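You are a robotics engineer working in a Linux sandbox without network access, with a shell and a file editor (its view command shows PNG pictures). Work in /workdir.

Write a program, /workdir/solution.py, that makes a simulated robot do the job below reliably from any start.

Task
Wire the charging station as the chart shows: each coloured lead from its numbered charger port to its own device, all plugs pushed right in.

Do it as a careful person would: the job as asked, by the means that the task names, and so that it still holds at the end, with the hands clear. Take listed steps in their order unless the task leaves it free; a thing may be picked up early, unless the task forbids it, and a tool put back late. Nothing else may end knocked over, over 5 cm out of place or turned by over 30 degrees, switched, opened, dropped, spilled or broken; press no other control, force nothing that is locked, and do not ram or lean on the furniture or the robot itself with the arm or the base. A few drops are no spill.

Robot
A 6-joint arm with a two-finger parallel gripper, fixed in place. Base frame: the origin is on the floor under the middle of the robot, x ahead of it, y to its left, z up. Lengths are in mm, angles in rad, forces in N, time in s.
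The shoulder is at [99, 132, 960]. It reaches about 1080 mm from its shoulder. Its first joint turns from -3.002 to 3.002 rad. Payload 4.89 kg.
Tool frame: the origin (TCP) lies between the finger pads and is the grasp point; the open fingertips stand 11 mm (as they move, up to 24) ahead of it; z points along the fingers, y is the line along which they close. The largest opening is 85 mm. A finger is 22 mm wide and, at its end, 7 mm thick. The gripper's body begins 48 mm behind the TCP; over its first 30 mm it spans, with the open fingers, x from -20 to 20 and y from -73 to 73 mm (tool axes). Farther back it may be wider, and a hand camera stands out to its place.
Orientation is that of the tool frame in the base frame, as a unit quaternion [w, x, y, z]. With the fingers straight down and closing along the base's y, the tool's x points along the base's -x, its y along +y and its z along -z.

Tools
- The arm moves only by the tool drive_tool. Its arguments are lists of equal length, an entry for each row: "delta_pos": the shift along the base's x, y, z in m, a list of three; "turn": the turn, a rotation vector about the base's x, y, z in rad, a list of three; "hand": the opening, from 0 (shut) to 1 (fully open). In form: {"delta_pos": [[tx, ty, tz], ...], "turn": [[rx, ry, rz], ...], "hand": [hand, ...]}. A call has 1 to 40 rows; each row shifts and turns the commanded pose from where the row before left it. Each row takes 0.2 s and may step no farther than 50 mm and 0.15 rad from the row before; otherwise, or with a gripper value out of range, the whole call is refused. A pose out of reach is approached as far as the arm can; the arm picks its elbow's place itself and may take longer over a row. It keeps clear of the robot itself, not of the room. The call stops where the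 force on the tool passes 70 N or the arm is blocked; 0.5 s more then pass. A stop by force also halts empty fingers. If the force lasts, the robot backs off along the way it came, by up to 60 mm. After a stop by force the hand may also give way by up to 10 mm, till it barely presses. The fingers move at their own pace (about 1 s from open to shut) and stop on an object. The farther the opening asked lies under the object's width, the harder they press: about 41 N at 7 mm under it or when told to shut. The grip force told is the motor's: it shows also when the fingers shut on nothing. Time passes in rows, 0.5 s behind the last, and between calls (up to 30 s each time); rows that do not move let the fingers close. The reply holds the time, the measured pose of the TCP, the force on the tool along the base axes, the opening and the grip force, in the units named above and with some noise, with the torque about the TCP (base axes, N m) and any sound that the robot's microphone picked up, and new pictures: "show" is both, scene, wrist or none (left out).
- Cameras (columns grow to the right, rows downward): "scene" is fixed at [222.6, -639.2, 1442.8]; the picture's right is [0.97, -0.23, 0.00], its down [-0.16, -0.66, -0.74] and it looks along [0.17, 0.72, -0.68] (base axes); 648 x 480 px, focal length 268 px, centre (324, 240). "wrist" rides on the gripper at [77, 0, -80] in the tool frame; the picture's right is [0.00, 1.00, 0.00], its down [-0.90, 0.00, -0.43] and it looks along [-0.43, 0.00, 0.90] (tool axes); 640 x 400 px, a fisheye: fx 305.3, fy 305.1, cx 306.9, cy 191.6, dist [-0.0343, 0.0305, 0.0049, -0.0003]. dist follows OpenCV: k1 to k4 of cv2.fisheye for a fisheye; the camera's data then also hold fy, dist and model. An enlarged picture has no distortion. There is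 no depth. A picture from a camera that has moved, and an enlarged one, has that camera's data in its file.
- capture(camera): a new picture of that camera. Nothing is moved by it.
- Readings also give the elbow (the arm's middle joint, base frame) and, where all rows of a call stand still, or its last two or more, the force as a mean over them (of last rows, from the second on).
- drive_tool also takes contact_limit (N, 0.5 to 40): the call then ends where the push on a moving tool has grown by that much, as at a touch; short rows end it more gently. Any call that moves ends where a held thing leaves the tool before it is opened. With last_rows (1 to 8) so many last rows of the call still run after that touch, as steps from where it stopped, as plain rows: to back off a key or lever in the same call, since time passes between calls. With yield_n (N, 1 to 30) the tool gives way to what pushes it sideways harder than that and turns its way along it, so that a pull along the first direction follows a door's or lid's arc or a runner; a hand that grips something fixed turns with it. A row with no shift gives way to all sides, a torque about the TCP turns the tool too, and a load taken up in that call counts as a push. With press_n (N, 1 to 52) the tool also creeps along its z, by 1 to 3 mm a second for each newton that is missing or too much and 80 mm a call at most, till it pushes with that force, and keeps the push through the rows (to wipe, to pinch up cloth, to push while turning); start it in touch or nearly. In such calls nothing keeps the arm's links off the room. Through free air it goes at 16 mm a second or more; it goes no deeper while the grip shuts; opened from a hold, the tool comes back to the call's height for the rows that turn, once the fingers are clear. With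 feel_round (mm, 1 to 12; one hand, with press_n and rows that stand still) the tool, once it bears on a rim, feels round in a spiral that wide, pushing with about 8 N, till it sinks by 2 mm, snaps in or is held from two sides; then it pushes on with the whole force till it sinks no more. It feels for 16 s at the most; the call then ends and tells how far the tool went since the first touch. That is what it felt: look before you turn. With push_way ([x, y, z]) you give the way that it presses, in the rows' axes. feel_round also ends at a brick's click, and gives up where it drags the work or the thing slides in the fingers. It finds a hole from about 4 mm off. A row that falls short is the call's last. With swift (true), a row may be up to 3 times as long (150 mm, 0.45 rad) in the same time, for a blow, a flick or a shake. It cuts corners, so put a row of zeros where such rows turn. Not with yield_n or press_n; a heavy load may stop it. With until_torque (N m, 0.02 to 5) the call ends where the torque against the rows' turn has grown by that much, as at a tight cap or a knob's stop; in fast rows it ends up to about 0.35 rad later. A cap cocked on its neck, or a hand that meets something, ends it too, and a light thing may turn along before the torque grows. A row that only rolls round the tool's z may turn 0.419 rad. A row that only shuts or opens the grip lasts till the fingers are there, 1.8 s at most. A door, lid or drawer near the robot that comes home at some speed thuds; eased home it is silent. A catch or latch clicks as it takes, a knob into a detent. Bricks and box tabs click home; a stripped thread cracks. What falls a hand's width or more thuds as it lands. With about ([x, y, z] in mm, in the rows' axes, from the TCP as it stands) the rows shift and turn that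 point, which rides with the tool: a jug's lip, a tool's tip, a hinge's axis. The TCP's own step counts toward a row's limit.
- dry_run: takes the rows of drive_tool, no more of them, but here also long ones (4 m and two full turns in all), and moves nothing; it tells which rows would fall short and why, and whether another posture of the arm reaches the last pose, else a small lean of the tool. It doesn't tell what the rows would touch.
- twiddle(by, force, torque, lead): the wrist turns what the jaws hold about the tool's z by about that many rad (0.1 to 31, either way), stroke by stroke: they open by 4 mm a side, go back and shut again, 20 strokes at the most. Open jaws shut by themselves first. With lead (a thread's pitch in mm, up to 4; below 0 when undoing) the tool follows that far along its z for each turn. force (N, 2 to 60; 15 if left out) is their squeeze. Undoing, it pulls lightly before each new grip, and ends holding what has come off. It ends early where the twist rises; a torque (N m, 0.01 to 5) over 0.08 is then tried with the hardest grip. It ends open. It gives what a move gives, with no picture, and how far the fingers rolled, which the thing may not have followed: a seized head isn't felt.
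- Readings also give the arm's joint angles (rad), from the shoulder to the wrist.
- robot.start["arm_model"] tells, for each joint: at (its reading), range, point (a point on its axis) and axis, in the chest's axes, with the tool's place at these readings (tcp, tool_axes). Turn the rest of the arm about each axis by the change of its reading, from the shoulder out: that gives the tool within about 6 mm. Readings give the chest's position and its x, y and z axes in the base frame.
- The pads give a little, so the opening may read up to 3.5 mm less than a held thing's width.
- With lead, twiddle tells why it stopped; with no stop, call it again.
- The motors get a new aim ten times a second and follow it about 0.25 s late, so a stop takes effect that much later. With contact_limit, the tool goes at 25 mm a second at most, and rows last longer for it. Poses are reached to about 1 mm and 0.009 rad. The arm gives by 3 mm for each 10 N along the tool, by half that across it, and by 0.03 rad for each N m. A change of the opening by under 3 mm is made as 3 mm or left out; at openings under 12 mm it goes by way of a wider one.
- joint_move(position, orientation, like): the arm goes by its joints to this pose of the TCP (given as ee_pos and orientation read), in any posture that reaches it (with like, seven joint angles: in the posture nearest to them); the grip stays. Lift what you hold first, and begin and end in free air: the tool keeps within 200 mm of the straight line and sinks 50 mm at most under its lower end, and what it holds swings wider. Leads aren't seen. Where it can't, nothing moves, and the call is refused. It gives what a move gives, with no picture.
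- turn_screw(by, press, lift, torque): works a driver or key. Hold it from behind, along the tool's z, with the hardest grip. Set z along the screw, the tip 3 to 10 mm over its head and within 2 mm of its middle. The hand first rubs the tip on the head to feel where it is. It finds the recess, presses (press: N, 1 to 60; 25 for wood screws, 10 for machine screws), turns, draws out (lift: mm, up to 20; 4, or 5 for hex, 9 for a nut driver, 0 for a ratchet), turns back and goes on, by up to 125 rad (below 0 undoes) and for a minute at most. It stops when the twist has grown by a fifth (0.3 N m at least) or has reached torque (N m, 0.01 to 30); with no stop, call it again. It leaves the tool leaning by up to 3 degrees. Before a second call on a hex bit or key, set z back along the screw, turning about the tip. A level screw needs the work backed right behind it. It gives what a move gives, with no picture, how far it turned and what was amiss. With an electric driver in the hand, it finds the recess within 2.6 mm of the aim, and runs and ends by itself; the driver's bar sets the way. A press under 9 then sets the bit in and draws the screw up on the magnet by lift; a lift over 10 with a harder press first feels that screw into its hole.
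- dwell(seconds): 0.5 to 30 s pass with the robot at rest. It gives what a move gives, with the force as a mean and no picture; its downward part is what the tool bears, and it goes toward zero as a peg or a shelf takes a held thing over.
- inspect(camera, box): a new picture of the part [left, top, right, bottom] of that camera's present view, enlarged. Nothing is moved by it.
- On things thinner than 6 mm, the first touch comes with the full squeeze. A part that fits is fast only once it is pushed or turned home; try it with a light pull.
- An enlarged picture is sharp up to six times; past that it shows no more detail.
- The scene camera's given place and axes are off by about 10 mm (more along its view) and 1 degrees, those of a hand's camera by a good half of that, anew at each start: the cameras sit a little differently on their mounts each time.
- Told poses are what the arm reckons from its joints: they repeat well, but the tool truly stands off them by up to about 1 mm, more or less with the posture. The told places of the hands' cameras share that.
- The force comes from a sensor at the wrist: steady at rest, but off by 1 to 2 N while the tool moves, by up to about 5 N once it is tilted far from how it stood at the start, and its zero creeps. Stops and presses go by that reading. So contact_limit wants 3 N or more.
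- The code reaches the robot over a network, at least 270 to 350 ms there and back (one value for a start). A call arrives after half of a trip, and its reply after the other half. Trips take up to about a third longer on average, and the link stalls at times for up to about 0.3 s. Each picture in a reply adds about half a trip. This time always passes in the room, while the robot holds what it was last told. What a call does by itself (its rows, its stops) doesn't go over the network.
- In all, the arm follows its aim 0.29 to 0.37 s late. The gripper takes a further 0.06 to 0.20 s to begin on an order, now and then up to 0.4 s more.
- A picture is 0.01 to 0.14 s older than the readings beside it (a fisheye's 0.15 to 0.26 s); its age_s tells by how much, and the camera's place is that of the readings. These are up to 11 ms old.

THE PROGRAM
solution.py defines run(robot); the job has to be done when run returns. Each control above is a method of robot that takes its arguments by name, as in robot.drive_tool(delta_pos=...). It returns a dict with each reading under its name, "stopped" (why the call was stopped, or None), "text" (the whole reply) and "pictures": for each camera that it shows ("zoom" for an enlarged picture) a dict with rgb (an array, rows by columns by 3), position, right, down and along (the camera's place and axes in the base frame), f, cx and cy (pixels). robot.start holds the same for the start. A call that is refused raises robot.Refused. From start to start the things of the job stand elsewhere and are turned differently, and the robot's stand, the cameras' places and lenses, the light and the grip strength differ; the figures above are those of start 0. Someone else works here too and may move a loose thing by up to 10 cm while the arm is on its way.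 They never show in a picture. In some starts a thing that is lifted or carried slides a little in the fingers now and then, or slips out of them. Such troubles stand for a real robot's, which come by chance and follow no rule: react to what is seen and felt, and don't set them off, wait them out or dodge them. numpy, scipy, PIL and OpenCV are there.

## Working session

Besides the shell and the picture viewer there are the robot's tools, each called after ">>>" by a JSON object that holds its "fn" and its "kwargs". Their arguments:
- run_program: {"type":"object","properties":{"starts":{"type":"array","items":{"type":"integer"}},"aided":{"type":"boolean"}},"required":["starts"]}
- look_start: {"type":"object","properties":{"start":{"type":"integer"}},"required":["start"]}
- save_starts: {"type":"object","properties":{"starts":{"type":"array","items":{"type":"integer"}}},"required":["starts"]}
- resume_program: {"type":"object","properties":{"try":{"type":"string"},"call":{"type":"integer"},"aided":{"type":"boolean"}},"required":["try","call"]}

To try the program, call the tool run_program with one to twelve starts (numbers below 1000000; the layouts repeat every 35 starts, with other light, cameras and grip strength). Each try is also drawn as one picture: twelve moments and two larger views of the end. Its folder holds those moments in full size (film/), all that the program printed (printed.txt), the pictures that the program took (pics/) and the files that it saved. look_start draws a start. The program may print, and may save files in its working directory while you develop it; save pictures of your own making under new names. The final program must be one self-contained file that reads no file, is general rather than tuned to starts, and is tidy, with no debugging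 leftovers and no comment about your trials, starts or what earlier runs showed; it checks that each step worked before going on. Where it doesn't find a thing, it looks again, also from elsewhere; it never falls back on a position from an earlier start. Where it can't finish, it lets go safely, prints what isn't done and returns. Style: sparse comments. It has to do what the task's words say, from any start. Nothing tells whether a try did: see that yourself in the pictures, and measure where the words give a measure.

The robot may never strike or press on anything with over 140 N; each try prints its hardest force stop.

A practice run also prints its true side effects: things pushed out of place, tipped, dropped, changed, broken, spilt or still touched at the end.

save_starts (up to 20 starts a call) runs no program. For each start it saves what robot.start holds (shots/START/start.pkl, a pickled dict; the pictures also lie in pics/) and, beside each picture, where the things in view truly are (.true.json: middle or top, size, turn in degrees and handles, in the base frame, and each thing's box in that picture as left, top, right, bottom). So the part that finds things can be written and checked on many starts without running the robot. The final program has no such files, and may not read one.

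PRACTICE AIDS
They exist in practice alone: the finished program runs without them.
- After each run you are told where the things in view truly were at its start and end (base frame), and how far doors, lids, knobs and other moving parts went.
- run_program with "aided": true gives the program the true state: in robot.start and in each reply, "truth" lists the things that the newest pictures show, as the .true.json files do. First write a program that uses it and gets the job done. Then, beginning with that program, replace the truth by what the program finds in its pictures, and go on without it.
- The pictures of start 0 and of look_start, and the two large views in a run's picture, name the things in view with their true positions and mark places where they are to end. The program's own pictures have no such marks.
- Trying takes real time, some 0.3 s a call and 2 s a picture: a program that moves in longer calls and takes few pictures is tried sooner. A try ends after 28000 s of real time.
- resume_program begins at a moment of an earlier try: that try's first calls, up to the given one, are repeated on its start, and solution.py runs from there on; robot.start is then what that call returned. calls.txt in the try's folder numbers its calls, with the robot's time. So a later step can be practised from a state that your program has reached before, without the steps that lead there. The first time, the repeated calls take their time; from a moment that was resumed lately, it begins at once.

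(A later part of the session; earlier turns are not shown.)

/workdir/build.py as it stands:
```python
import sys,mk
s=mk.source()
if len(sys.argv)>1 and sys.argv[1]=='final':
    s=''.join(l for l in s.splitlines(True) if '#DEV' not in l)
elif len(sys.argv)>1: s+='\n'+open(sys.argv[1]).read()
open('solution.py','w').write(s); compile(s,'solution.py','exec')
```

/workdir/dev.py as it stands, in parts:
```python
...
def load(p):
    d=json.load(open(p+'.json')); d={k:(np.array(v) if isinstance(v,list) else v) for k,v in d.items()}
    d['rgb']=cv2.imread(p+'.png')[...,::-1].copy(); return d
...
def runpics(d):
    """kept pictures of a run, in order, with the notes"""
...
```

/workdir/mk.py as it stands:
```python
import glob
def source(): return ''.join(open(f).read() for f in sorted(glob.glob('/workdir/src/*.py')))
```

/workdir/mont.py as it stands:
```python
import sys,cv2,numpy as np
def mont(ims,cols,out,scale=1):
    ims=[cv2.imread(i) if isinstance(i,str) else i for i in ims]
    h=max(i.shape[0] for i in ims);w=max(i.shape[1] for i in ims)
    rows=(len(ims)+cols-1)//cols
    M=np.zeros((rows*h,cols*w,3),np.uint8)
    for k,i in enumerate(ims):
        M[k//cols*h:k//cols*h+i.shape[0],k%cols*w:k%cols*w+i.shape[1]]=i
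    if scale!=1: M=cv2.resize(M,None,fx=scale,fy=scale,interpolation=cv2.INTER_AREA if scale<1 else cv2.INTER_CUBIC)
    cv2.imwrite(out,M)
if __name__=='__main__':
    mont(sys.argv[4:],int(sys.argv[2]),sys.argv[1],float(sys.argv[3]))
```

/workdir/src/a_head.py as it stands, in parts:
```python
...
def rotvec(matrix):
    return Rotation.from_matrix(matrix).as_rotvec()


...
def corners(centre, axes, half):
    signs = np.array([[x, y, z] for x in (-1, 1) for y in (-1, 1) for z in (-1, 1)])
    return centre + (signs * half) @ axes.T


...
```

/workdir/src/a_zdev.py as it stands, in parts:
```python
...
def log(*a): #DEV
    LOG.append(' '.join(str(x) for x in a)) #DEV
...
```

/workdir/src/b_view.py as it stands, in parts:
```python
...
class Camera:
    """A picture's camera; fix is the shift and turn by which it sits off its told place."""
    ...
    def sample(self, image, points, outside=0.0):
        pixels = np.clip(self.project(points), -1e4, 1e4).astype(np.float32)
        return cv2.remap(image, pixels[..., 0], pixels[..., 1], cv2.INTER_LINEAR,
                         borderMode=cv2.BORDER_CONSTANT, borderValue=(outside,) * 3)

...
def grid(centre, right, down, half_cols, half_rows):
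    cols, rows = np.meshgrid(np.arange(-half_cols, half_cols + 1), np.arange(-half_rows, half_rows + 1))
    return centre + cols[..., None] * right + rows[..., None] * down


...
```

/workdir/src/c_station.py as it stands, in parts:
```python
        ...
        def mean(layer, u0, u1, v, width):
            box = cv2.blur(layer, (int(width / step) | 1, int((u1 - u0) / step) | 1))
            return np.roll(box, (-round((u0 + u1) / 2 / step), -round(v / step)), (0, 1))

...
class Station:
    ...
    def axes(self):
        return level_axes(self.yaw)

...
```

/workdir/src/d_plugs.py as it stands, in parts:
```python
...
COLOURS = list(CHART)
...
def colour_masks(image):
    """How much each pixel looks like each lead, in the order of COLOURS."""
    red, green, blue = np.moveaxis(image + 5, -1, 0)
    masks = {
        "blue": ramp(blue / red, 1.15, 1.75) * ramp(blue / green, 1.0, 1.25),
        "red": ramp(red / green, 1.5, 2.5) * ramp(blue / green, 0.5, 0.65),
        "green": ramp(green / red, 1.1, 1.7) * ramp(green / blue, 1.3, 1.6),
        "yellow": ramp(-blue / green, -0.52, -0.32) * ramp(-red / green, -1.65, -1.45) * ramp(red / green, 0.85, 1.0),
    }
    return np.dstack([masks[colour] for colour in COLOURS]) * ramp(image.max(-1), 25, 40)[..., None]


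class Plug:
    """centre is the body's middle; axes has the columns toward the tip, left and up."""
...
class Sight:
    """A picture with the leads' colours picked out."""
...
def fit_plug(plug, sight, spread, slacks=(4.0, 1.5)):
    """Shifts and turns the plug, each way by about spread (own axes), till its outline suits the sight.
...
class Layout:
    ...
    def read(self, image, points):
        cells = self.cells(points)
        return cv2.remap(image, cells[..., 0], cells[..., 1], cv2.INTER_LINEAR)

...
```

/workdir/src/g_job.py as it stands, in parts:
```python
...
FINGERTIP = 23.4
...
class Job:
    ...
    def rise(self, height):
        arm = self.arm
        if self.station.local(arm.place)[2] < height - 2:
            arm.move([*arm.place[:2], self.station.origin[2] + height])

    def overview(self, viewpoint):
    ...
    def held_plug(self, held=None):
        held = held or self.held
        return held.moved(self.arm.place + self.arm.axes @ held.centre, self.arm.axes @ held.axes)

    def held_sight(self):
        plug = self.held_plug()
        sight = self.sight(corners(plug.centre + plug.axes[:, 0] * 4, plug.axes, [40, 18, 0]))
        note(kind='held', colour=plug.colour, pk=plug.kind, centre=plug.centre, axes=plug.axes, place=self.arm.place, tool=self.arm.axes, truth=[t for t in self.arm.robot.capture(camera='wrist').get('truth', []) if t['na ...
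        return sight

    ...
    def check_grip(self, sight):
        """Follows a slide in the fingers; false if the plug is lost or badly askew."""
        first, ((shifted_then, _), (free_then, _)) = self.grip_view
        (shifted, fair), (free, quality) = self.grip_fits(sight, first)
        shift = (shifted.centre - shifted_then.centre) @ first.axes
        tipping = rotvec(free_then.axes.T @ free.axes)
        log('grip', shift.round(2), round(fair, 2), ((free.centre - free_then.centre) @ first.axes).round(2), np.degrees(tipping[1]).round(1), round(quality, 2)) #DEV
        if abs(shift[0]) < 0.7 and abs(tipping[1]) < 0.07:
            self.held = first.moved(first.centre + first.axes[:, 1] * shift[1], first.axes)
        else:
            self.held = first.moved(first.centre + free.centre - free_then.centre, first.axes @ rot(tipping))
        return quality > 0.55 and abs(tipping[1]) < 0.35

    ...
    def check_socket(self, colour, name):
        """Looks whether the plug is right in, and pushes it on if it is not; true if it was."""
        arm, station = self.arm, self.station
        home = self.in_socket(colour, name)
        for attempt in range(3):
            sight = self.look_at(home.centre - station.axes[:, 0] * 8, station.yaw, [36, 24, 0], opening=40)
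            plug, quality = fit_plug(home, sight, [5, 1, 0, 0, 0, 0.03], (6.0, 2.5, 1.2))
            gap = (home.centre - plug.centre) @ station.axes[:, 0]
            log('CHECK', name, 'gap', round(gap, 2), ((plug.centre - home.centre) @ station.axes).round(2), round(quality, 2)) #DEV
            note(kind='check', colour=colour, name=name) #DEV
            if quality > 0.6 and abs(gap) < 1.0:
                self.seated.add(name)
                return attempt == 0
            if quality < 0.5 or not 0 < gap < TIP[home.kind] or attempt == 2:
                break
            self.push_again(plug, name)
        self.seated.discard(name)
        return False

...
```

View /workdir/runs/010_start0/film.png

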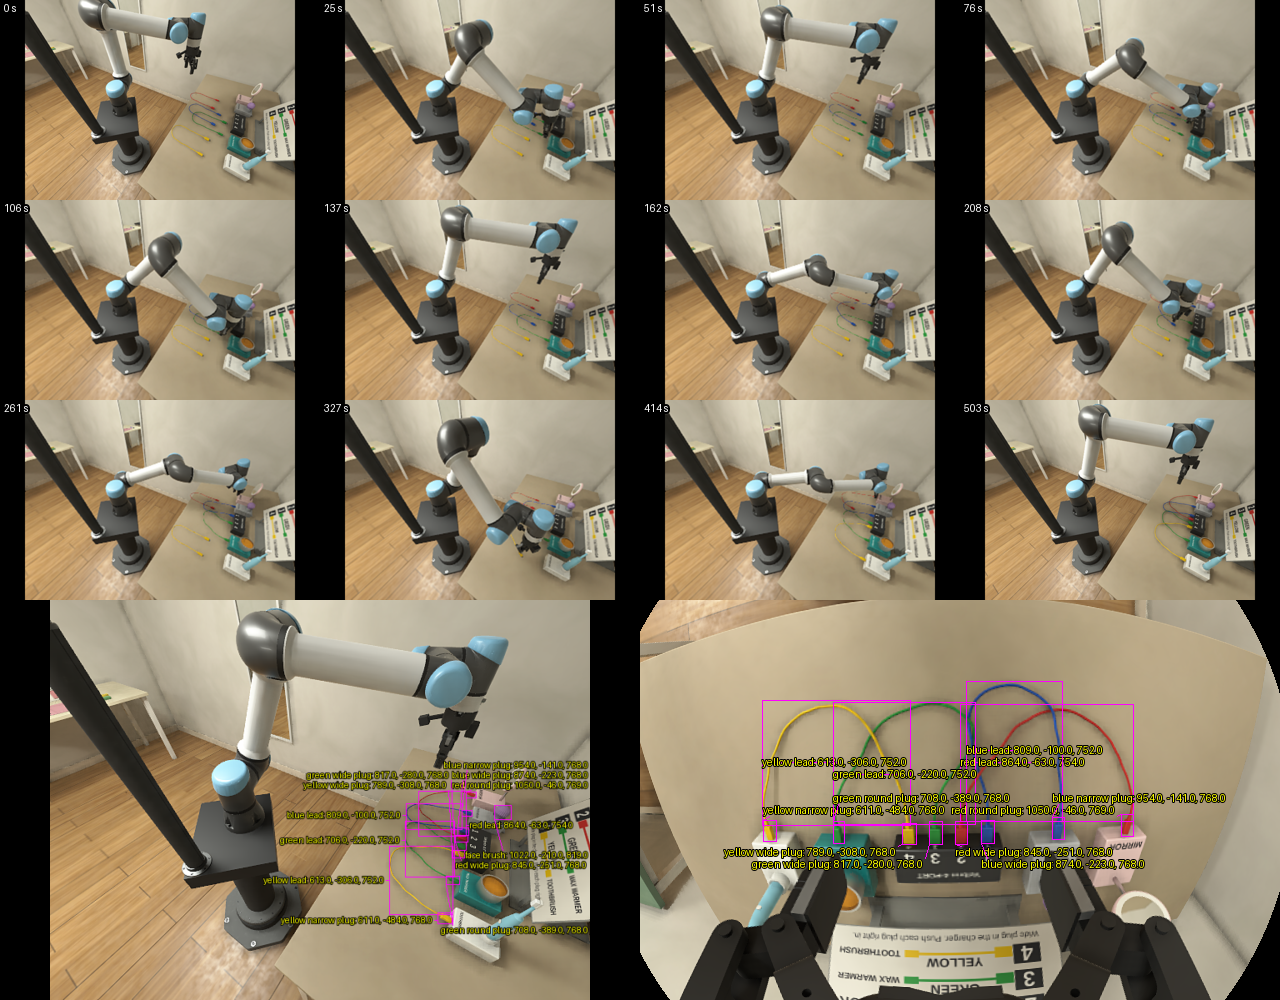

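```bash
cd /workdir && grep -E "^(LOOSE|spot)" runs/010_start0/log.txt | awk '/LOOSE/{n++} n==4||n==3' | cut -c1-220 | head -24; cat > t9.py <<'E'
import mk,sys; exec(mk.source())
from dev import runpics
from mont import mont
P,N=runpics(sys.argv[1]); ims=[]
for n in N:
    if n['kind']=='over': sv=n
    if n['kind']=='held' and (n['colour'],n['pk']) in (('blue','narrow'),('red','round'),('yellow','narrow')):
        s=Sight(Camera(P[n['pic']],sv['fix']),sv['gains'])
        im=s.camera.picture['rgb'].copy(); im[np.abs(s.masks[...,COLOURS.index(n['colour'])]-.5)<.1]=(255,0,255); ims.append(im[20:520,200:440,::-1].copy())
mont(ims,8,'v/a.png',.8)
E
python3 t9.py runs/010_start0
```

```text
LOOSE [('blue', 'narrow'), ('blue', 'wide'), ('red', 'wide'), ('red', 'round'), ('yellow', 'narrow'), ('yellow', 'wide')] ['port 3', 'wax warmer']
spot blue 1.5 narrow [693.6 439.5 745.7] -53 [0.7, 0.56, 0.98, 0.59]
spot blue 1.49 wide [676.7 321.1 745.7] -65 [0.81, 0.68]
spot blue 1.23 narrow [788.9 583.8 745.7] -45 [0.41, 0.73]
spot red 1.47 round [645.4 606.6 746.2] -51 [0.59, 0.79]
spot red 1.46 wide [632.9 487.3 745.7] -51 [0.81, 0.61]
spot green 1.23 round [791.  213.4 746.2] -46 [0.46, 0.64]
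spot green 1.18 round [784.5 381.  746.2] -38 [0.57, 0.59]
spot yellow 1.47 wide [667.6 179.2 745.7] -48 [0.7, 0.63]
spot yellow 1.46 narrow [661.2  59.7 745.7] -48 [0.71, 0.71]
LOOSE [('blue', 'wide'), ('red', 'wide'), ('red', 'round'), ('yellow', 'narrow'), ('yellow', 'wide')] ['face brush', 'port 3', 'wax warmer']
spot blue 1.5 wide [677.4 320.2 745.7] -65 [0.97, 0.57, 0.68, 0.59]
spot blue 1.28 narrow [786.8 583.6 745.7] -44 [0.48, 0.66]
spot blue 1.2 wide [789.6 463.5 745.7] -41 [0.6, 0.58]
spot red 1.47 round [645.1 606.6 746.2] -51 [0.59, 0.79]
spot red 1.46 wide [632.5 487.4 745.7] -51 [0.79, 0.64]
spot green 1.23 round [790.  213.8 746.2] -46 [0.44, 0.65]
spot green 1.21 wide [788.3 378.7 745.7] -42 [0.61, 0.57]
spot yellow 1.47 wide [667.8 179.4 745.7] -48 [0.68, 0.63]
spot yellow 1.47 narrow [660.7  60.1 745.7] -48 [0.66, 0.67]
```

View /workdir/v/a.png

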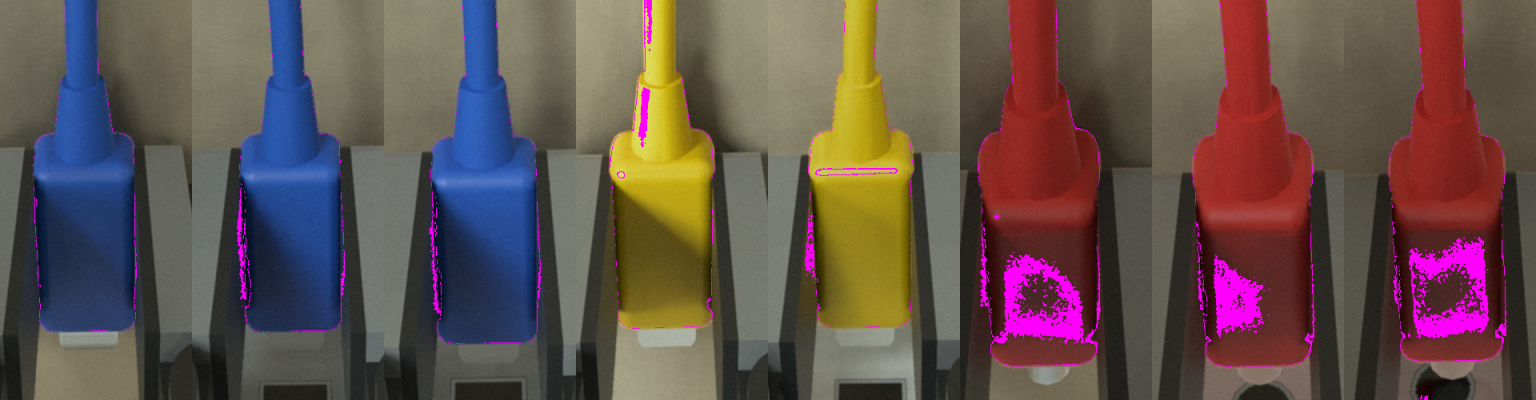

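```bash
cd /workdir && grep -E "^(LOOSE|spot|CHECK|PIC)" runs/010_start0/log.txt | awk '/LOOSE/{n++} n==5' | cut -c1-220 | head -6; python3 - <<'E'
s=open('src/g_job.py').read()
s=s.replace('''        plug = self.held_plug()
        sight = self.sight(corners(plug.centre + plug.axes[:, 0] * 4, plug.axes, [40, 18, 0]))
''','''        arm = self.arm
        sight = self.sight(corners(arm.place + arm.axes @ [-8, 0, FINGERTIP - 4], arm.axes, [44, 18, 0]))
        plug = self.held_plug() #DEV
''')
s=s.replace("if quality > 0.6 and abs(gap) < 1.0:","if quality > 0.6 and -2.2 < gap < 0.5:")
s=s.replace("if abs(shift[0]) < 0.7 and abs(tipping[1]) < 0.07:","if abs(shift[0]) < 0.9 and abs(tipping[1]) < 0.14:")
open('src/g_job.py','w').write(s)
E
python3 build.py
```

```text
LOOSE [('red', 'wide'), ('red', 'round'), ('yellow', 'wide'), ('yellow', 'narrow')] ['face brush', 'port 1', 'port 3', 'wax warmer']
PIC 39
spot yellow 1.5 wide [671.6 177.9 745.7] -48 [0.47, 0.28, 0.14, 0.28]
PIC 40
CHECK port 1 gap -0.96 [0.96 0.62 0.  ] 0.98
PIC 41
```

>>> {"fn": "run_program", "kwargs": {"starts": [1,2,3,4,5,6], "aided": true}}

```text
start 1: the program ran to its end; ended at 1908 s after 989 calls; force stops 0; side effects: none; picture: runs/011_start1/film.png
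truly, at the start (base frame, mm): red lead middle [900.0, 198.0, 743.0]; red wide plug middle [923.0, 51.0, 745.0], turned -148.0 degrees; red round plug middle [1024.0, 116.0, 746.0], turned -148.0 degrees; blue lead middle [773.0, 80.0, 743.0]; blue wide plug middle [792.0, -67.0, 745.0], turned -149.0 degrees; yellow lead middle [450.0, -228.0, 743.0]; yellow wide plug middle [585.0, -290.0, 745.0], turned -138.0 degrees; yellow narrow plug middle [495.0, -369.0, 745.0], turned -138.0 degrees; green lead middle [609.0, -109.0, 743.0]; green round plug middle [666.0, -246.0, 746.0], turned -134.0 degrees; electric toothbrush middle [644.0, -446.0, 890.0], turned -135.0 degrees
truly, at the end (base frame, mm): red lead middle [726.0, -41.0, 751.0]; red wide plug middle [810.0, -145.0, 768.0], turned -135.0 degrees; red round plug middle [624.0, -13.0, 747.0], turned 10.0 degrees; blue lead middle [781.0, 15.0, 751.0]; blue wide plug middle [838.0, -117.0, 768.0], turned -135.0 degrees; blue narrow plug middle [919.0, -35.0, 768.0], turned -135.0 degrees; yellow lead middle [578.0, -200.0, 753.0]; yellow wide plug middle [753.0, -202.0, 768.0], turned -135.0 degrees; yellow narrow plug middle [576.0, -378.0, 768.0], turned -135.0 degrees; green lead middle [629.0, -138.0, 750.0]; green wide plug middle [782.0, -173.0, 768.0], turned -135.0 degrees; green round plug middle [672.0, -283.0, 767.0], turned -135.0 degrees; face brush middle [987.0, -103.0, 819.0], turned -135.0 degrees
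Not plugged in: mirror
dict_values([4, 1, 1, 2, 1, 16, 1, 1])

start 2: the program ran to its end; ended at 603 s after 344 calls; force stops 0; side effects: none; picture: runs/011_start2/film.png
truly, at the start (base frame, mm): red lead middle [832.0, 88.0, 743.0]; red wide plug middle [894.0, -47.0, 745.0], turned -131.0 degrees; red round plug middle [974.0, 43.0, 746.0], turned -131.0 degrees; blue lead middle [720.0, -42.0, 743.0]; blue wide plug middle [767.0, -183.0, 745.0], turned -137.0 degrees; blue narrow plug middle [855.0, -101.0, 745.0], turned -137.0 degrees; yellow lead middle [608.0, -220.0, 743.0]; yellow wide plug middle [718.0, -318.0, 745.0], turned -154.0 degrees; yellow narrow plug middle [610.0, -369.0, 745.0], turned -155.0 degrees; green lead middle [665.0, -98.0, 743.0]; green wide plug middle [806.0, -146.0, 745.0], turned -130.0 degrees; green round plug middle [731.0, -225.0, 746.0], turned -127.0 degrees
truly, at the end (base frame, mm): red lead middle [862.0, -66.0, 754.0]; red wide plug middle [845.0, -251.0, 768.0], turned -135.0 degrees; red round plug middle [1051.0, -47.0, 768.0], turned -135.0 degrees; blue lead middle [832.0, -77.0, 750.0]; blue wide plug middle [874.0, -223.0, 768.0], turned -135.0 degrees; blue narrow plug middle [954.0, -141.0, 768.0], turned -135.0 degrees; yellow lead middle [611.0, -308.0, 751.0]; yellow wide plug middle [789.0, -308.0, 767.0], turned -135.0 degrees; yellow narrow plug middle [611.0, -484.0, 768.0], turned -135.0 degrees; green lead middle [674.0, -235.0, 751.0]; green wide plug middle [817.0, -279.0, 767.0], turned -135.0 degrees; green round plug middle [708.0, -390.0, 768.0], turned -135.0 degrees; face brush middle [1022.0, -210.0, 819.0], turned -135.0 degrees
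All leads are plugged in.
dict_values([1, 1, 1, 1, 1, 1, 1, 2])

start 3: the program ran to its end; ended at 485 s after 280 calls; force stops 0; side effects: none; picture: runs/011_start3/film.png
truly, at the start (base frame, mm): red lead middle [683.0, -26.0, 743.0]; red wide plug middle [677.0, -174.0, 745.0], turned -158.0 degrees; red round plug middle [789.0, -130.0, 746.0], turned -158.0 degrees; blue lead middle [626.0, -177.0, 744.0]; blue wide plug middle [633.0, -336.0, 745.0], turned -141.0 degrees; blue narrow plug middle [725.0, -259.0, 745.0], turned -141.0 degrees; yellow lead middle [496.0, -244.0, 744.0]; yellow wide plug middle [588.0, -363.0, 745.0], turned -164.0 degrees; yellow narrow plug middle [469.0, -389.0, 746.0], turned -167.0 degrees; green lead middle [438.0, -264.0, 743.0]; green wide plug middle [586.0, -271.0, 746.0], turned -114.0 degrees; green round plug middle [533.0, -377.0, 746.0], turned -117.0 degrees; electric toothbrush middle [538.0, -623.0, 890.0], turned -135.0 degrees; wiring chart middle [821.0, -557.0, 905.0], turned -137.0 degrees
truly, at the end (base frame, mm): red lead middle [723.0, -134.0, 754.0]; red wide plug middle [704.0, -322.0, 768.0], turned -135.0 degrees; red round plug middle [909.0, -117.0, 768.0], turned -135.0 degrees; blue lead middle [713.0, -137.0, 752.0]; blue wide plug middle [732.0, -294.0, 768.0], turned -135.0 degrees; blue narrow plug middle [812.0, -212.0, 767.0], turned -135.0 degrees; yellow lead middle [482.0, -369.0, 753.0]; yellow wide plug middle [647.0, -378.0, 768.0], turned -135.0 degrees; yellow narrow plug middle [470.0, -554.0, 768.0], turned -137.0 degrees; green lead middle [508.0, -339.0, 753.0]; green wide plug middle [676.0, -350.0, 768.0], turned -135.0 degrees;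 green round plug middle [566.0, -460.0, 768.0], turned -135.0 degrees; face brush middle [881.0, -280.0, 819.0], turned -135.0 degrees
All leads are plugged in.
dict_values([1, 3, 1, 1, 1, 1, 1, 1])

start 4: the program ran to its end; ended at 434 s after 254 calls; force stops 0; side effects: none; picture: runs/011_start4/film.png
truly, at the start (base frame, mm): red lead middle [875.0, 129.0, 743.0]; red wide plug middle [956.0, 4.0, 745.0], turned -123.0 degrees; red round plug middle [1022.0, 104.0, 746.0], turned -123.0 degrees; blue lead middle [747.0, -17.0, 743.0]; blue wide plug middle [817.0, -148.0, 745.0], turned -128.0 degrees; blue narrow plug middle [890.0, -53.0, 745.0], turned -128.0 degrees; yellow lead middle [491.0, -188.0, 743.0]; yellow wide plug middle [618.0, -264.0, 745.0], turned -145.0 degrees; yellow narrow plug middle [520.0, -332.0, 745.0], turned -145.0 degrees; green lead middle [600.0, -83.0, 743.0]; green wide plug middle [734.0, -147.0, 745.0], turned -139.0 degrees; green round plug middle [644.0, -225.0, 746.0], turned -139.0 degrees; electric toothbrush middle [680.0, -482.0, 890.0], turned -135.0 degrees
truly, at the end (base frame, mm): red lead middle [862.0, 5.0, 754.0]; red wide plug middle [845.0, -181.0, 768.0], turned -135.0 degrees; red round plug middle [1051.0, 24.0, 768.0], turned -135.0 degrees; blue lead middle [812.0, -25.0, 751.0]; blue wide plug middle [874.0, -152.0, 768.0], turned -135.0 degrees; blue narrow plug middle [954.0, -70.0, 768.0], turned -135.0 degrees; yellow lead middle [613.0, -235.0, 753.0]; yellow wide plug middle [789.0, -237.0, 768.0], turned -135.0 degrees; yellow narrow plug middle [611.0, -413.0, 768.0], turned -135.0 degrees; green lead middle [673.0, -165.0, 751.0]; green wide plug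 middle [817.0, -209.0, 768.0], turned -135.0 degrees; green round plug middle [708.0, -319.0, 768.0], turned -135.0 degrees; face brush middle [1022.0, -139.0, 819.0], turned -135.0 degrees
All leads are plugged in.
dict_values([1, 1, 1, 1, 1, 1, 1, 1])

start 5: the program ran to its end; ended at 678 s after 386 calls; force stops 0; side effects: none; picture: runs/011_start5/film.png
truly, at the start (base frame, mm): red lead middle [789.0, 26.0, 743.0]; red wide plug middle [807.0, -122.0, 745.0], turned -149.0 degrees; red round plug middle [910.0, -61.0, 746.0], turned -149.0 degrees; blue lead middle [588.0, -187.0, 743.0]; blue wide plug middle [674.0, -308.0, 745.0], turned -122.0 degrees; blue narrow plug middle [735.0, -205.0, 745.0], turned -124.0 degrees; yellow lead middle [429.0, -369.0, 743.0]; yellow wide plug middle [574.0, -405.0, 745.0], turned -128.0 degrees; yellow narrow plug middle [499.0, -500.0, 745.0], turned -128.0 degrees; green lead middle [525.0, -139.0, 743.0]; green wide plug middle [656.0, -206.0, 745.0], turned -140.0 degrees; green round plug middle [573.0, -277.0, 746.0], turned -135.0 degrees; electric toothbrush middle [538.0, -623.0, 890.0], turned -135.0 degrees
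truly, at the end (base frame, mm): red lead middle [723.0, -134.0, 753.0]; red wide plug middle [704.0, -322.0, 767.0], turned -135.0 degrees; red round plug middle [909.0, -117.0, 768.0], turned -135.0 degrees; blue lead middle [669.0, -168.0, 751.0]; blue wide plug middle [732.0, -294.0, 768.0], turned -135.0 degrees; blue narrow plug middle [813.0, -211.0, 768.0], turned -135.0 degrees; yellow lead middle [469.0, -380.0, 752.0]; yellow wide plug middle [647.0, -379.0, 768.0], turned -135.0 degrees; yellow narrow plug middle [470.0, -554.0, 768.0], turned -135.0 degrees; green lead middle [517.0, -322.0, 752.0]; green wide plug middle [676.0, -350.0, 769.0], turned -135.0 degrees; green round plug middle [566.0, -460.0, 768.0], turned -135.0 degrees; face brush middle [881.0, -280.0, 819.0], turned -135.0 degrees
All leads are plugged in.
dict_values([1, 1, 7, 1, 1, 1, 1, 1])

start 6: the program ran to its end; ended at 501 s after 302 calls; force stops 1, the hardest at 70 N; side effects: none; picture: runs/011_start6/film.png
truly, at the start (base frame, mm): red lead middle [777.0, 46.0, 743.0]; red wide plug middle [807.0, -100.0, 745.0], turned -144.0 degrees; blue lead middle [701.0, -84.0, 743.0]; blue wide plug middle [705.0, -233.0, 745.0], turned -155.0 degrees; yellow lead middle [485.0, -319.0, 743.0]; yellow wide plug middle [633.0, -335.0, 745.0], turned -120.0 degrees; yellow narrow plug middle [571.0, -438.0, 745.0], turned -120.0 degrees; green lead middle [511.0, -244.0, 743.0]; green wide plug middle [655.0, -283.0, 745.0], turned -129.0 degrees; green round plug middle [579.0, -377.0, 746.0], turned -129.0 degrees; electric toothbrush middle [609.0, -623.0, 890.0], turned -135.0 degrees
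truly, at the end (base frame, mm): red lead middle [794.0, -134.0, 755.0]; red wide plug middle [775.0, -322.0, 768.0], turned -135.0 degrees; red round plug middle [980.0, -117.0, 768.0], turned -135.0 degrees; blue lead middle [746.0, -160.0, 752.0]; blue wide plug middle [803.0, -294.0, 768.0], turned -135.0 degrees; blue narrow plug middle [884.0, -211.0, 768.0], turned -135.0 degrees; yellow lead middle [544.0, -375.0, 753.0]; yellow wide plug middle [718.0, -379.0, 768.0], turned -135.0 degrees; yellow narrow plug middle [540.0, -554.0, 768.0], turned -135.0 degrees; green lead middle [585.0, -326.0, 752.0]; green wide plug middle [747.0, -350.0, 768.0], turned -135.0 degrees; green round plug middle [637.0, -460.0, 768.0], turned -135.0 degrees; face brush middle [952.0, -280.0, 819.0], turned -135.0 degrees
All leads are plugged in.
dict_values([1, 2, 1, 1, 2, 1, 1, 1])
```

```bash
cd /workdir && python3 ev.py 011 | cut -c1-260; grep -n "stopped in" runs/011_start6/log.txt | grep -v "as was asked" | cut -c1-300
```

```text
runs/011_start1 27 grasps, 0 plain
  0   wax warmer: c0.0 D off-3. grip[-0.83 q0.79|0.06,-1.24,-3.2deg q0.8] push(0.5;-0.,-0.1) check[wax warmer 1.74 q0.97] 
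  1   mirror: c7.7 R off-7.9 taken [ 0.31 -0.06  0.  ] 0.69 set down [576. 606. 747.] -45 218 
  2   port 3: c0.0 D off-3. push(-1.7;0.5,-0.5) check[port 3 -0.64 q0.96] 
  3   face brush: c0.0 D off-3. grip[-0.25 q0.79|-2.14,2.45,4.1deg q0.79] push(-1.5;-0.5,-0.) 
  4   port 4: c0.0 D off-3. grip[-1.18 q0.7|0.75,-3.69,-18.6deg q0.85] push(2.2;0.2,0.) grip[-0.23 q0.67|0.68,-2.94,-22.8deg q0.87] set down [619. 390. 747.] -45 46 
  5   port 2: c0.0 D off-3. push(-0.9;0.1,-0.1) check[port 2 -0.92 q0.95] 
  6   port 1: c6.9 R off12. set down [600. 558. 747.] -45 78 
  7   port 4: c0.0 D off-3. push(-1.0;0.6,0.1) check[port 4 -0.61 q0.97] 
  8   port 1: c7.3 R draw off16. set down [546. 504. 747.] -45 113 
  9   toothbrush: c0.0 D off-3. taken [ 0.02  0.56 -0.  ] 0.74 grip[-0.12 q0.81|-1.96,2.27,3.9deg q0.81] push(-1.0;-0.,-0.4) 
  10   port 1: c13.7 C draw off-149.6 check[port 1 0.0 q0.0] check[face brush -0.68 q0.99] check[port 2 -0.66 q0.96] check[mirror 0.0 q0.0] check[port 3 -0.68 q0.97] check[port 4 -0.98 q0.96] check[port 1 0.0 q0.0] check[port 2 -0.87 q0.95] check[mirror 0.0 q0
  11   mirror: c8.0 R off-3. taken [ 0.4  -0.19 -0.  ] 0.74 set down [462. 588. 747.] 37 283 check[port 1 0.0 q0.0] check[face brush -0.79 q0.98] check[port 2 -0.7 q0.96] check[mirror 0.0 q0.0] check[port 3 -0.68 q0.96] check[port 4 -0.69 q0.97] 
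  12   port 1: c0.0 D off-3. push(-1.6;0.4,-0.2) check[port 1 -0.8 q0.97] check[port 2 -0.62 q0.96] check[mirror 0.0 q0.0] check[port 4 -0.67 q0.97] check[port 1 -0.72 q0.97] check[mirror 0.0 q0.0] check[port 3 -0.69 q0.97] check[port 4 -1.02 q0.96] check[port
  13   mirror: c19.1 C draw off-34. 
  14   mirror: c8.0 R off-3. taken [-0.11  0.04  0.  ] 0.68 set down [475. 444. 747.] 8 223 
  15   mirror: c6.0 R off-3. taken [ 0.86 -0.21  0.  ] 0.71 set down [469. 450. 747.] 38 275 check[port 1 -0.95 q0.97] check[face brush -0.68 q0.98] check[mirror 0.0 q0.0] check[port 3 -0.69 q0.97] check[port 4 -0.85 q0.96] 
  16   mirror: c6.0 R off-3. taken [ 0.31 -0.38 -0.  ] 0.7 set down [469. 450. 747.] 36 268 check[port 1 -0.79 q0.97] check[port 2 -0.76 q0.95] check[mirror 0.0 q0.0] check[port 3 -0.76 q0.96] check[port 4 -0.82 q0.96] 
  17   mirror: c6.0 R off-3. taken [ 0.04 -0.3  -0.  ] 0.62 set down [469. 450. 747.] 33 261 check[port 1 -0.98 q0.97] check[port 2 -0.71 q0.95] check[mirror 0.0 q0.0] check[port 3 -0.77 q0.97] check[port 4 -0.66 q0.96] 
  18   mirror: c6.0 R off-3. taken [ 0.5  -0.12 -0.  ] 0.71 set down [463. 444. 747.] 39 277 check[port 1 -1.12 q0.98] check[mirror 0.0 q0.0] check[port 3 -0.65 q0.97] 
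  19   mirror: c6.0 R off-3. taken [ 0.37 -0.23 -0.  ] 0.71 set down [463. 444. 747.] 35 266 check[port 1 -1.26 q0.96] check[face brush -0.72 q0.98] check[port 2 -0.83 q0.95] check[mirror 0.0 q0.0] check[port 3 -0.7 q0.97] check[port 4 -0.77 q0.97] 
  20   mirror: c6.0 R off-3. taken [-0.26 -0.45  0.  ] 0.69 set down [463. 444. 747.] 36 268 check[port 1 -0.72 q0.97] check[face brush -1.12 q0.98] check[port 2 -0.63 q0.96] check[mirror 0.0 q0.0] check[port 3 -0.67 q0.97] check[port 4 -0.95 q0.96] 
  21   mirror: c6.0 R off-3. set down [457. 438. 747.] 36 268 check[port 1 -0.79 q0.97] check[face brush -0.76 q0.98] check[mirror 0.0 q0.0] check[port 3 -0.71 q0.96] check[port 4 -0.76 q0.97] 
  22   mirror: c6.0 R off-3. taken [-0.03 -0.17  0.  ] 0.64 set down [463. 444. 747.] 34 263 check[face brush -0.67 q0.98] check[port 2 -0.68 q0.95] check[mirror 0.0 q0.0] check[port 4 -1.07 q0.96] 
  23   mirror: c6.0 R off-3. set down [457. 438. 747.] 38 274 check[port 1 -0.66 q0.97] check[port 2 -0.86 q0.95] check[mirror 0.0 q0.0] check[port 3 -0.69 q0.96] check[port 4 -0.79 q0.96] check[toothbrush -0.61 q0.98] 
  24   mirror: c6.0 R off-3. taken [-0.12 -0.32  0.  ] 0.72 set down [463. 444. 747.] 33 261 check[port 1 -0.8 q0.97] check[port 2 -0.73 q0.95] check[mirror 0.0 q0.0] check[port 3 -0.78 q0.96] check[port 4 -0.67 q0.97] 
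  25   mirror: c6.0 R off-3. taken [-0.03 -0.1  -0.  ] 0.68 set down [463. 444. 747.] 34 261 check[port 1 -0.8 q0.98] check[face brush -0.8 q0.98] check[mirror 0.0 q0.0] check[port 3 -0.78 q0.96] check[port 4 -0.85 q0.96] 
  26   mirror: c6.0 R off-3. set down [457. 438. 747.] 37 269
runs/011_start2 9 grasps, 1 plain
  1   face brush: c0.0 D off-3. grip[0.11 q0.73|-0.17,0.43,1.1deg q0.74] push(4.7;0.3,0.2) grip[0.51 q0.73|-0.65,1.49,2.1deg q0.74] feel(-1.2;-0.,0.8) 
  2   toothbrush: c0.0 D off-3. grip[0.55 q0.87|-0.36,1.18,2.3deg q0.89] push(1.8;-0.1,-0.1) feel(2.0;-0.2,2.2) feel(1.5;-0.1,1.5) feel(2.0;-0.3,1.5) set down [718.  88. 746.] -45 51 
  3   toothbrush: c0.0 D off-3. grip[-0.72 q0.84|-1.21,0.71,2.3deg q0.87] push(1.1;-0.2,0.4) 
  4   wax warmer: c0.0 D off-3. grip[0.54 q0.8|-0.95,1.86,3.1deg q0.81] push(0.2;-0.2,-0.1) check[wax warmer -0.62 q0.95] 
  5   port 3: c0.0 D off-3. push(0.0;0.3,0.3) check[port 3 -0.73 q0.95] 
  6   port 1: c2.0 D off-3. push(-1.3;0.1,0.1) check[port 1 -1.23 q0.96] 
  7   port 2: c2.0 D off-3. push(-1.2;0.2,0.1) check[port 2 -0.64 q0.96] 
  8   mirror: c1.9 D off-11.4 grip[-0.51 q0.61|0.81,-0.75,-0.7deg q0.63] push(-2.0;-0.3,0.1) check[mirror -0.74 q0.96] check[port 1 -1.08 q0.97] check[mirror -1.52 q0.96] check[port 3 0.63 q0.96] check[port 1 -0.92 q0.96] check[port 2 -0.67 q0.96] check[mirror
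runs/011_start3 10 grasps, 2 plain
  0   face brush: c0.0 D off-3. grip[-0.54 q0.81|1.59,-3.01,-6.6deg q0.86] push(-1.2;-0.,-0.) 
  1   port 1: c0.0 D off-3. push(-0.7;-0.1,0.1) check[port 1 -1.14 q0.98] 
  3   mirror: c2.0 D off-3. push(-1.0;0.3,0.2) check[mirror -0.85 q0.98] 
  4   wax warmer: c0.0 D off-3. grip[-0.2 q0.81|2.24,-3.08,-4.2deg q0.82] push(0.1;-0.1,-0.) check[wax warmer -0.72 q0.97] 
  6   port 3: c0.0 D off-3. grip[1.32 q0.8|0.9,0.46,-0.0deg q0.8] push(-0.2;-0.1,0.4) check[port 3 -0.67 q0.97] 
  7   port 2: c12.2 C draw off-129. 
  8   port 2: c10.9 C draw off-68.8 
  9   port 2: c0.6 D off-9. grip[0.33 q0.85|-1.38,2.07,3.4deg q0.89] push(-0.5;0.1,-0.1) check[port 2 -0.85 q0.97] check[port 1 -0.82 q0.98] check[port 2 -0.69 q0.96] check[mirror -1.02 q0.98] check[port 3 -0.68 q0.97] check[wax warmer -0.71 q0.97]
runs/011_start4 8 grasps, 2 plain
  0   port 1: c0.0 D off-3. grip[0.09 q0.87|2.33,-2.63,-4.4deg q0.91] push(-0.4;0.3,-0.4) check[port 1 -0.75 q0.97] 
  1   port 2: c0.0 D off-3. grip[0.56 q0.92|0.73,-0.29,-1.6deg q0.94] push(-0.5;0.3,0.2) check[port 2 -0.76 q0.95] 
  3   mirror: c2.0 D off-9.7 grip[-0.41 q0.71|1.21,-1.0,-0.8deg q0.72] push(-0.4;-0.3,0.2) 
  5   port 3: c0.0 D off-3. grip[-0.28 q0.9|-2.07,2.11,3.1deg q0.93] push(-1.0;0.1,-0.1) check[port 3 -0.92 q0.95] 
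  6   wax warmer: c0.0 D off-3. taken [-0.2   0.09 -0.  ] 0.73 push(-0.5;0.1,-0.) 
  7   toothbrush: c0.0 D off-3. taken [-0.23 -0.89  0.  ] 0.72 grip[-0.38 q0.87|-3.08,3.35,6.5deg q0.88] push(-0.7;0.1,-0.2) check[toothbrush -0.68 q0.98] check[port 1 -0.83 q0.96] check[face brush -0.63 q0.99] check[port 2 -0.87 q0.94] check[port 4 -0.68 q0.9
runs/011_start5 14 grasps, 1 plain
  0   toothbrush: c0.0 D off-3. taken [-0.15  0.92  0.  ] 0.72 push(1.4;0.4,0.5) feel(1.7;-0.2,1.8) feel(1.0;0.9,1.6) 
  1   port 1: c0.0 D off-3. push(-1.6;0.,0.) check[port 1 -1.2 q0.94] 
  3   mirror: c0.0 D off-3. push(-2.8;0.2,0.) check[mirror -0.91 q0.98] 
  4   face brush: c0.0 D off-3. grip[-0.21 q0.81|1.24,-1.94,-4.0deg q0.86] push(-2.2;0.1,-0.1) check[face brush -0.61 q0.99] 
  5   port 2: c0.0 D off-3. grip[0.86 q0.81|0.95,-0.46,-4.7deg q0.87] push(-0.1;-0.2,-0.5) 
  6   port 3: c11.1 C draw off-77.7 
  7   wax warmer: c0.0 D off-3. grip[0.65 q0.77|0.25,0.35,-0.8deg q0.78] push(0.6;-0.2,-0.5) 
  8   port 3: c5.0 R draw off-3. set down [463. 297. 746.] -45 78 
  9   port 3: c5.3 R off-6. set down [469. 291. 746.] -45 56 
  10   port 3: c5.0 R off-3. set down [469. 291. 746.] -45 56 
  11   port 3: c5.0 R off-3. set down [469. 291. 746.] -45 57 
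  12   port 3: c5.9 R off-12. set down [469. 291. 746.] -45 58 
  13   port 3: c0.0 D off-3. grip[-1.47 q0.83|-0.99,-0.58,-0.2deg q0.84] push(-0.7;0.1,-0.1) check[port 3 -0.74 q0.97] check[port 1 -1.34 q0.95] check[face brush -0.89 q0.98] check[mirror -0.78 q0.98] check[port 3 -0.69 q0.97]
runs/011_start6 10 grasps, 2 plain
  0   toothbrush: c0.0 D off-3. push(0.9;-0.6,0.4) check[toothbrush -0.63 q0.98] 
  1   face brush: c0.0 D off-3. push(-1.0;0.4,0.1) check[face brush -1.22 q0.98] 
  4   port 1: c0.0 D off-3. push(-0.1;0.2,0.5) check[port 1 -0.89 q0.94] 
  5   port 3: c0.0 D off-3. push(0.1;0.3,0.2) check[port 3 -0.64 q0.97] 
  6   mirror: c0.6 D off-7.7 push(-1.4;0.2,0.4) check[mirror -0.91 q0.99] 
  7   port 2: c7.0 R off-3. set down [635. 521. 747.] -45 55 check[face brush -8.72 q0.67] 
  8   face brush: c0.0 D off-3. push(-0.5;0.1,0.1) check[face brush -1.1 q0.99] 
  9   port 2: c0.0 D off-3. push(0.3;0.2,0.1) check[port 2 -0.87 q0.96] check[port 1 -0.7 q0.98] check[face brush -0.68 q0.99] check[port 2 -0.67 q0.97] check[mirror -0.96 q0.99] check[port 4 -0.62 q0.97] check[toothbrush -0.92 q0.99]
369:move [641.3 498.4 769.6] [ 0.7 -1.8  0.4] [-0.015 -0.005  0.   ] [0.3 0.4 2.2] 17.5 {} stopped in row 3: the force on the tool passed its limit at 70 N (the readings are from after the stop); the commanded pose is now the measured one []
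372:move [631.  500.  820.5] [ 1.4 -0.3 -4.1] [ 0.001  0.004 -0.   ] [-3.3 -0.   0.8] 17.9 {} stopped in row 3: the held thing left the tool; the commanded pose is now the measured one []
```

```bash
cd /workdir && cat > t10.py <<'E'
import mk,sys,glob; exec(mk.source())
import pickle
for d in sorted(glob.glob(f'runs/{sys.argv[1]}_start*')):
    N=pickle.load(open(d+'/notes.pkl','rb'))['notes']; prev=None; line=''
    for n in N:
        if n['kind']=='over':
            if '|' in line and big: print(d[-7:],line)
            line=''; prev=None; big=False
        if n['kind']=='held' and n['truth']:
            t=n['truth'][0]; c=(np.array(t['centre'])-n['place'])@n['tool']*[-1,1,-1]
            if prev is None: prev=c; line=f"{n['colour']} {n['pk']} pic{n['pic']} {c.round(1)} t{t.get('tilt')}"
            else:
                line+=f" | {(c-prev).round(1)} t{t.get('tilt')}"; big|=np.abs(c-prev).max()>1.2 or t.get('tilt')!=90
E
python3 t10.py 011; sed -n 360,376p runs/011_start6/log.txt | cut -c1-220
```

```text
_start1 green round pic15 [  1.3  -0.6 -19.5] t90 | [-0.1  0.1 -1.2] t93
_start1 yellow wide pic38 [  1.   -0.1 -19.2] t90 | [-0.1 -0.6 -3.1] t104 | [-0.1  0.5 -3.4] t87
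_start2 yellow narrow pic28 [  2.5  -0.5 -19.3] t90 | [-0.   0.3  0.1] t90 | [ 0.1  0.4 -0.1] t90 | [ 0.5  0.3 -0.1] t90 | [-0.1 -0.1  0.1] t91
_start3 blue narrow pic15 [  0.   -0.1 -18.9] t90 | [-0.4  0.5 -1.7] t93
_start3 yellow narrow pic45 [ -1.2   0.1 -19.5] t88 | [-0.  -0.4  0.2] t88
_start3 green wide pic51 [  1.1   0.1 -20.2] t89 | [-0.2  0.   0.2] t89
_start4 red round pic33 [  3.1  -0.2 -23.1] t90 | [0.4 0.  0.8] t89
_start4 green wide pic45 [  4.6   0.5 -19.8] t91 | [-0.3  0.1  0.1] t91
_start5 yellow narrow pic15 [  2.6   0.3 -19.4] t90 | [ 0.1  0.2 -0.3] t90 | [-0.6 -0.3 -0.6] t90 | [-0.6 -0.3 -0.3] t91
_start5 red wide pic47 [  3.   -0.2 -19.3] t90 | [-0.2  0.1 -0.4] t93
_start5 green wide pic82 [  2.1   0.1 -19.7] t89 | [-0.3  0.5 -0.1] t89
move [640.6 504.5 822. ] [ 0.2 -0.5 -0.3] [-0.008 -0.001  0.001] [0.1 0.4 0.4] 30.4 {}  []
PIC 56
spot red 1.48 wide [643.6 499.6 746.3] -54 [0.97, 0.58, 0.61]
near red wide covered False touched True upright True
GRASP port 2 7.0 direct False cable False [-3.  -0.  22.9] 28.0 None
move [640.6 499.6 821.7] [ 0.  -0.5 -0.3] [-0.006 -0.002 -0.003] [-0.1  0.4  1. ] 27.7 {}  []
move [640.9 499.6 798.9] [ 0.2 -0.6 -0.3] [-0.006 -0.002 -0.003] [ 0.7 -0.1  0.6] 27.7 {}  []
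move [640.7 499.7 782.8] [ 0.1 -0.4 -0.4] [-0.006 -0.002 -0.003] [ 1.1 -0.4  0.7] 27.7 {'contact_limit': 6}  []
move [640.9 499.8 768.8] [ 0.3 -0.3 -0.4] [-0.006 -0.002 -0.003] [ 0.6 -0.2  1.2] 27.7 {'contact_limit': 5}  []
move [641.3 498.4 769.6] [ 0.7 -1.8  0.4] [-0.015 -0.005  0.   ] [0.3 0.4 2.2] 17.5 {} stopped in row 3: the force on the tool passed its limit at 70 N (the readings are from after the stop); the commanded pose is now th
PIC 57
taken [1.77 0.58 0.  ] 0.89
move [631.  500.  820.5] [ 1.4 -0.3 -4.1] [ 0.001  0.004 -0.   ] [-3.3 -0.   0.8] 17.9 {} stopped in row 3: the held thing left the tool; the commanded pose is now the measured one []
set down [635. 521. 747.] -45 55
move [630.5 520.4 821.3] [-0.4 -0.   0.8] [ 0.006 -0.003  0.001] [ 0.  -0.7  0.2] 17.9 {}  []
move [631.7 520.  787. ] [ 0.9 -0.5  0.9] [ 0.004 -0.002 -0.002] [ 0.3 -0.6  0.8] 17.9 {}  []
move [630.3 520.1 770. ] [-0.5 -0.3 -0.1] [-0.005 -0.006 -0.002] [ 0.8 -0.3  1.1] 17.9 {'contact_limit': 5}  []
```

```bash
cd /workdir && sed -i 's/"red": ramp(red \/ green, 1.5, 2.5)/"red": ramp(red \/ green, 1.5, 2.05)/' src/d_plugs.py && cat > t11.py <<'E'
import mk,sys,glob; exec(mk.source())
from dev import runpics
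from mont import mont
STEP=0.1
def strips(sight,plug):
    """pictures on the plug's upright middle plane, swung sideways: rows run upward"""
    out=[]
    idx=COLOURS.index(plug.colour)
    for x,z,half,img in ((13.3,plug.size[2]/2-.7,3.5,sight.masks[...,idx]),(-24,0,4.2,None)):
        if img is None: img=sight.image.mean(-1)*0+sight.masks[...,idx]*0+np.log(sight.image.max(-1)+10)
        pts=grid(plug.centre+plug.axes@[x,0,z],plug.axes[:,1]*STEP,plug.axes[:,2]*STEP*2,int((half+1.5)/STEP),90)
        out.append(sight.camera.sample(np.ascontiguousarray(img),pts))
        if x<0: out.append(sight.camera.sample(np.ascontiguousarray(sight.masks[...,idx]),pts))
    return out
def track(a,b,hr):
    t=a[90-hr:91+hr,15:-15]; r=cv2.matchTemplate(b,t,cv2.TM_CCOEFF_NORMED); return r
def peak(r):
    i,j=np.unravel_index(r.argmax(),r.shape); return (i-r.shape[0]//2)*STEP*2,(j-r.shape[1]//2)*STEP,r.max()
ims=[];E=[]
for d in sorted(glob.glob(f'runs/{sys.argv[1]}_start*')):
    P,N=runpics(d); ref=None
    for n in N:
        if n['kind']=='over': sv=n; ref=None
        if n['kind']=='held' and n['truth']:
            s=Sight(Camera(P[n['pic']],sv['fix']),sv['gains']); t=n['truth'][0]
            c=(np.array(t['centre'])-n['place'])@n['tool']*[-1,1,-1]
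            if ref is None:
                p=Plug(n['colour'],n['pk'],n['centre'],n['axes']); p,q=fit_plug(p,s,[3,2,0,0,0,0])
                ref=(p.centre-n['place'])@n['tool'],n['tool'].T@p.axes,c,strips(s,p),t['tilt']
                f0,_=fit_plug(p,s,[0,2,3,0,.2,0],(6,2.5,1.2)); d0=np.r_[(f0.centre-p.centre)@p.axes,rotvec(p.axes.T@f0.axes)]
                continue
            p=Plug(n['colour'],n['pk'],n['place']+n['tool']@ref[0],n['tool']@ref[1])
            f,q=fit_plug(p,s,[0,2,3,0,.2,0],(6,2.5,1.2)); dd=np.r_[(f.centre-p.centre)@p.axes,rotvec(p.axes.T@f.axes)]-d0
            A,B=ref[3],strips(s,p)
            g=lambda x:cv2.Sobel(cv2.GaussianBlur(x,(0,0),1.5),-1,0,1)
            nose=peak(track(A[0],B[0],12)); t1=peak(track(g(A[1]),g(B[1]),22)); t2=peak(track(g(A[2]),g(B[2]),22)); t3=peak(track(g(A[1]),g(B[1]),22)+track(g(A[2]),g(B[2]),22))
            E.append([dd[2],-np.degrees(dd[4]),nose[0],t1[0],t2[0],t3[0]])
            if abs(nose[0])>.7 or abs(t3[0])>.7 or abs(dd[2])>.9 or abs(dd[4])>.035 or t['tilt']!=90:
                print(d[-7:],n['colour'],n['pk'],n['pic'],'true',(c-ref[2]).round(1),t['tilt']-ref[4],'fit %.1f %.1f'%(dd[2],-np.degrees(dd[4])),'nose %.1f tail %.1f(%.2f) %.1f(%.2f) %.1f'%(nose[0],t1[0],t1[2],t2[0],t2[2],t3[0]),'pitch %.1f'%np.degrees((nose[0]-t3[0])/37.3))
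print(np.median(np.abs(E),0).round(2),len(E))
E
python3 t11.py 011
```

```text
_start1 green round 16 true [-0.1  0.1 -1.2] 3 fit -1.2 3.5 nose -0.8 tail -2.6(0.49) -2.4(0.98) -2.6 pitch 2.8
_start1 blue narrow 33 true [-0.2  0.7 -0.6] 0 fit -0.3 0.4 nose 4.8 tail -0.4(0.78) -0.4(0.97) -0.4 pitch 8.0
_start1 yellow wide 39 true [-0.1 -0.6 -3.1] 14 fit -2.6 13.4 nose -1.0 tail -6.8(0.56) -6.4(0.89) -6.4 pitch 8.3
_start1 yellow wide 40 true [-0.1  0.5 -3.4] -3 fit -1.9 15.2 nose 0.0 tail -6.2(0.40) -5.8(0.92) -5.8 pitch 8.9
_start1 yellow narrow 65 true [-1.  -0.1 -0.8] 0 fit -0.1 -0.3 nose 3.2 tail -0.6(0.79) -0.2(0.98) -0.4 pitch 5.5Traceback (most recent call last):
  File "/workdir/t11.py", line 25, in <module>
    s=Sight(Camera(P[n['pic']],sv['fix']),sv['gains']); t=n['truth'][0]
                   ~^^^^^^^^^^
  File "/workdir/dev.py", line 34, in __getitem__
    def __getitem__(s,i): return dict(N['kept'][i],rgb=cv2.imread(out[i]+'.png')[...,::-1].copy())
                                                                  ~~~~~~^~~~~~~
TypeError: unsupported operand type(s) for +: 'NoneType' and 'str'
```

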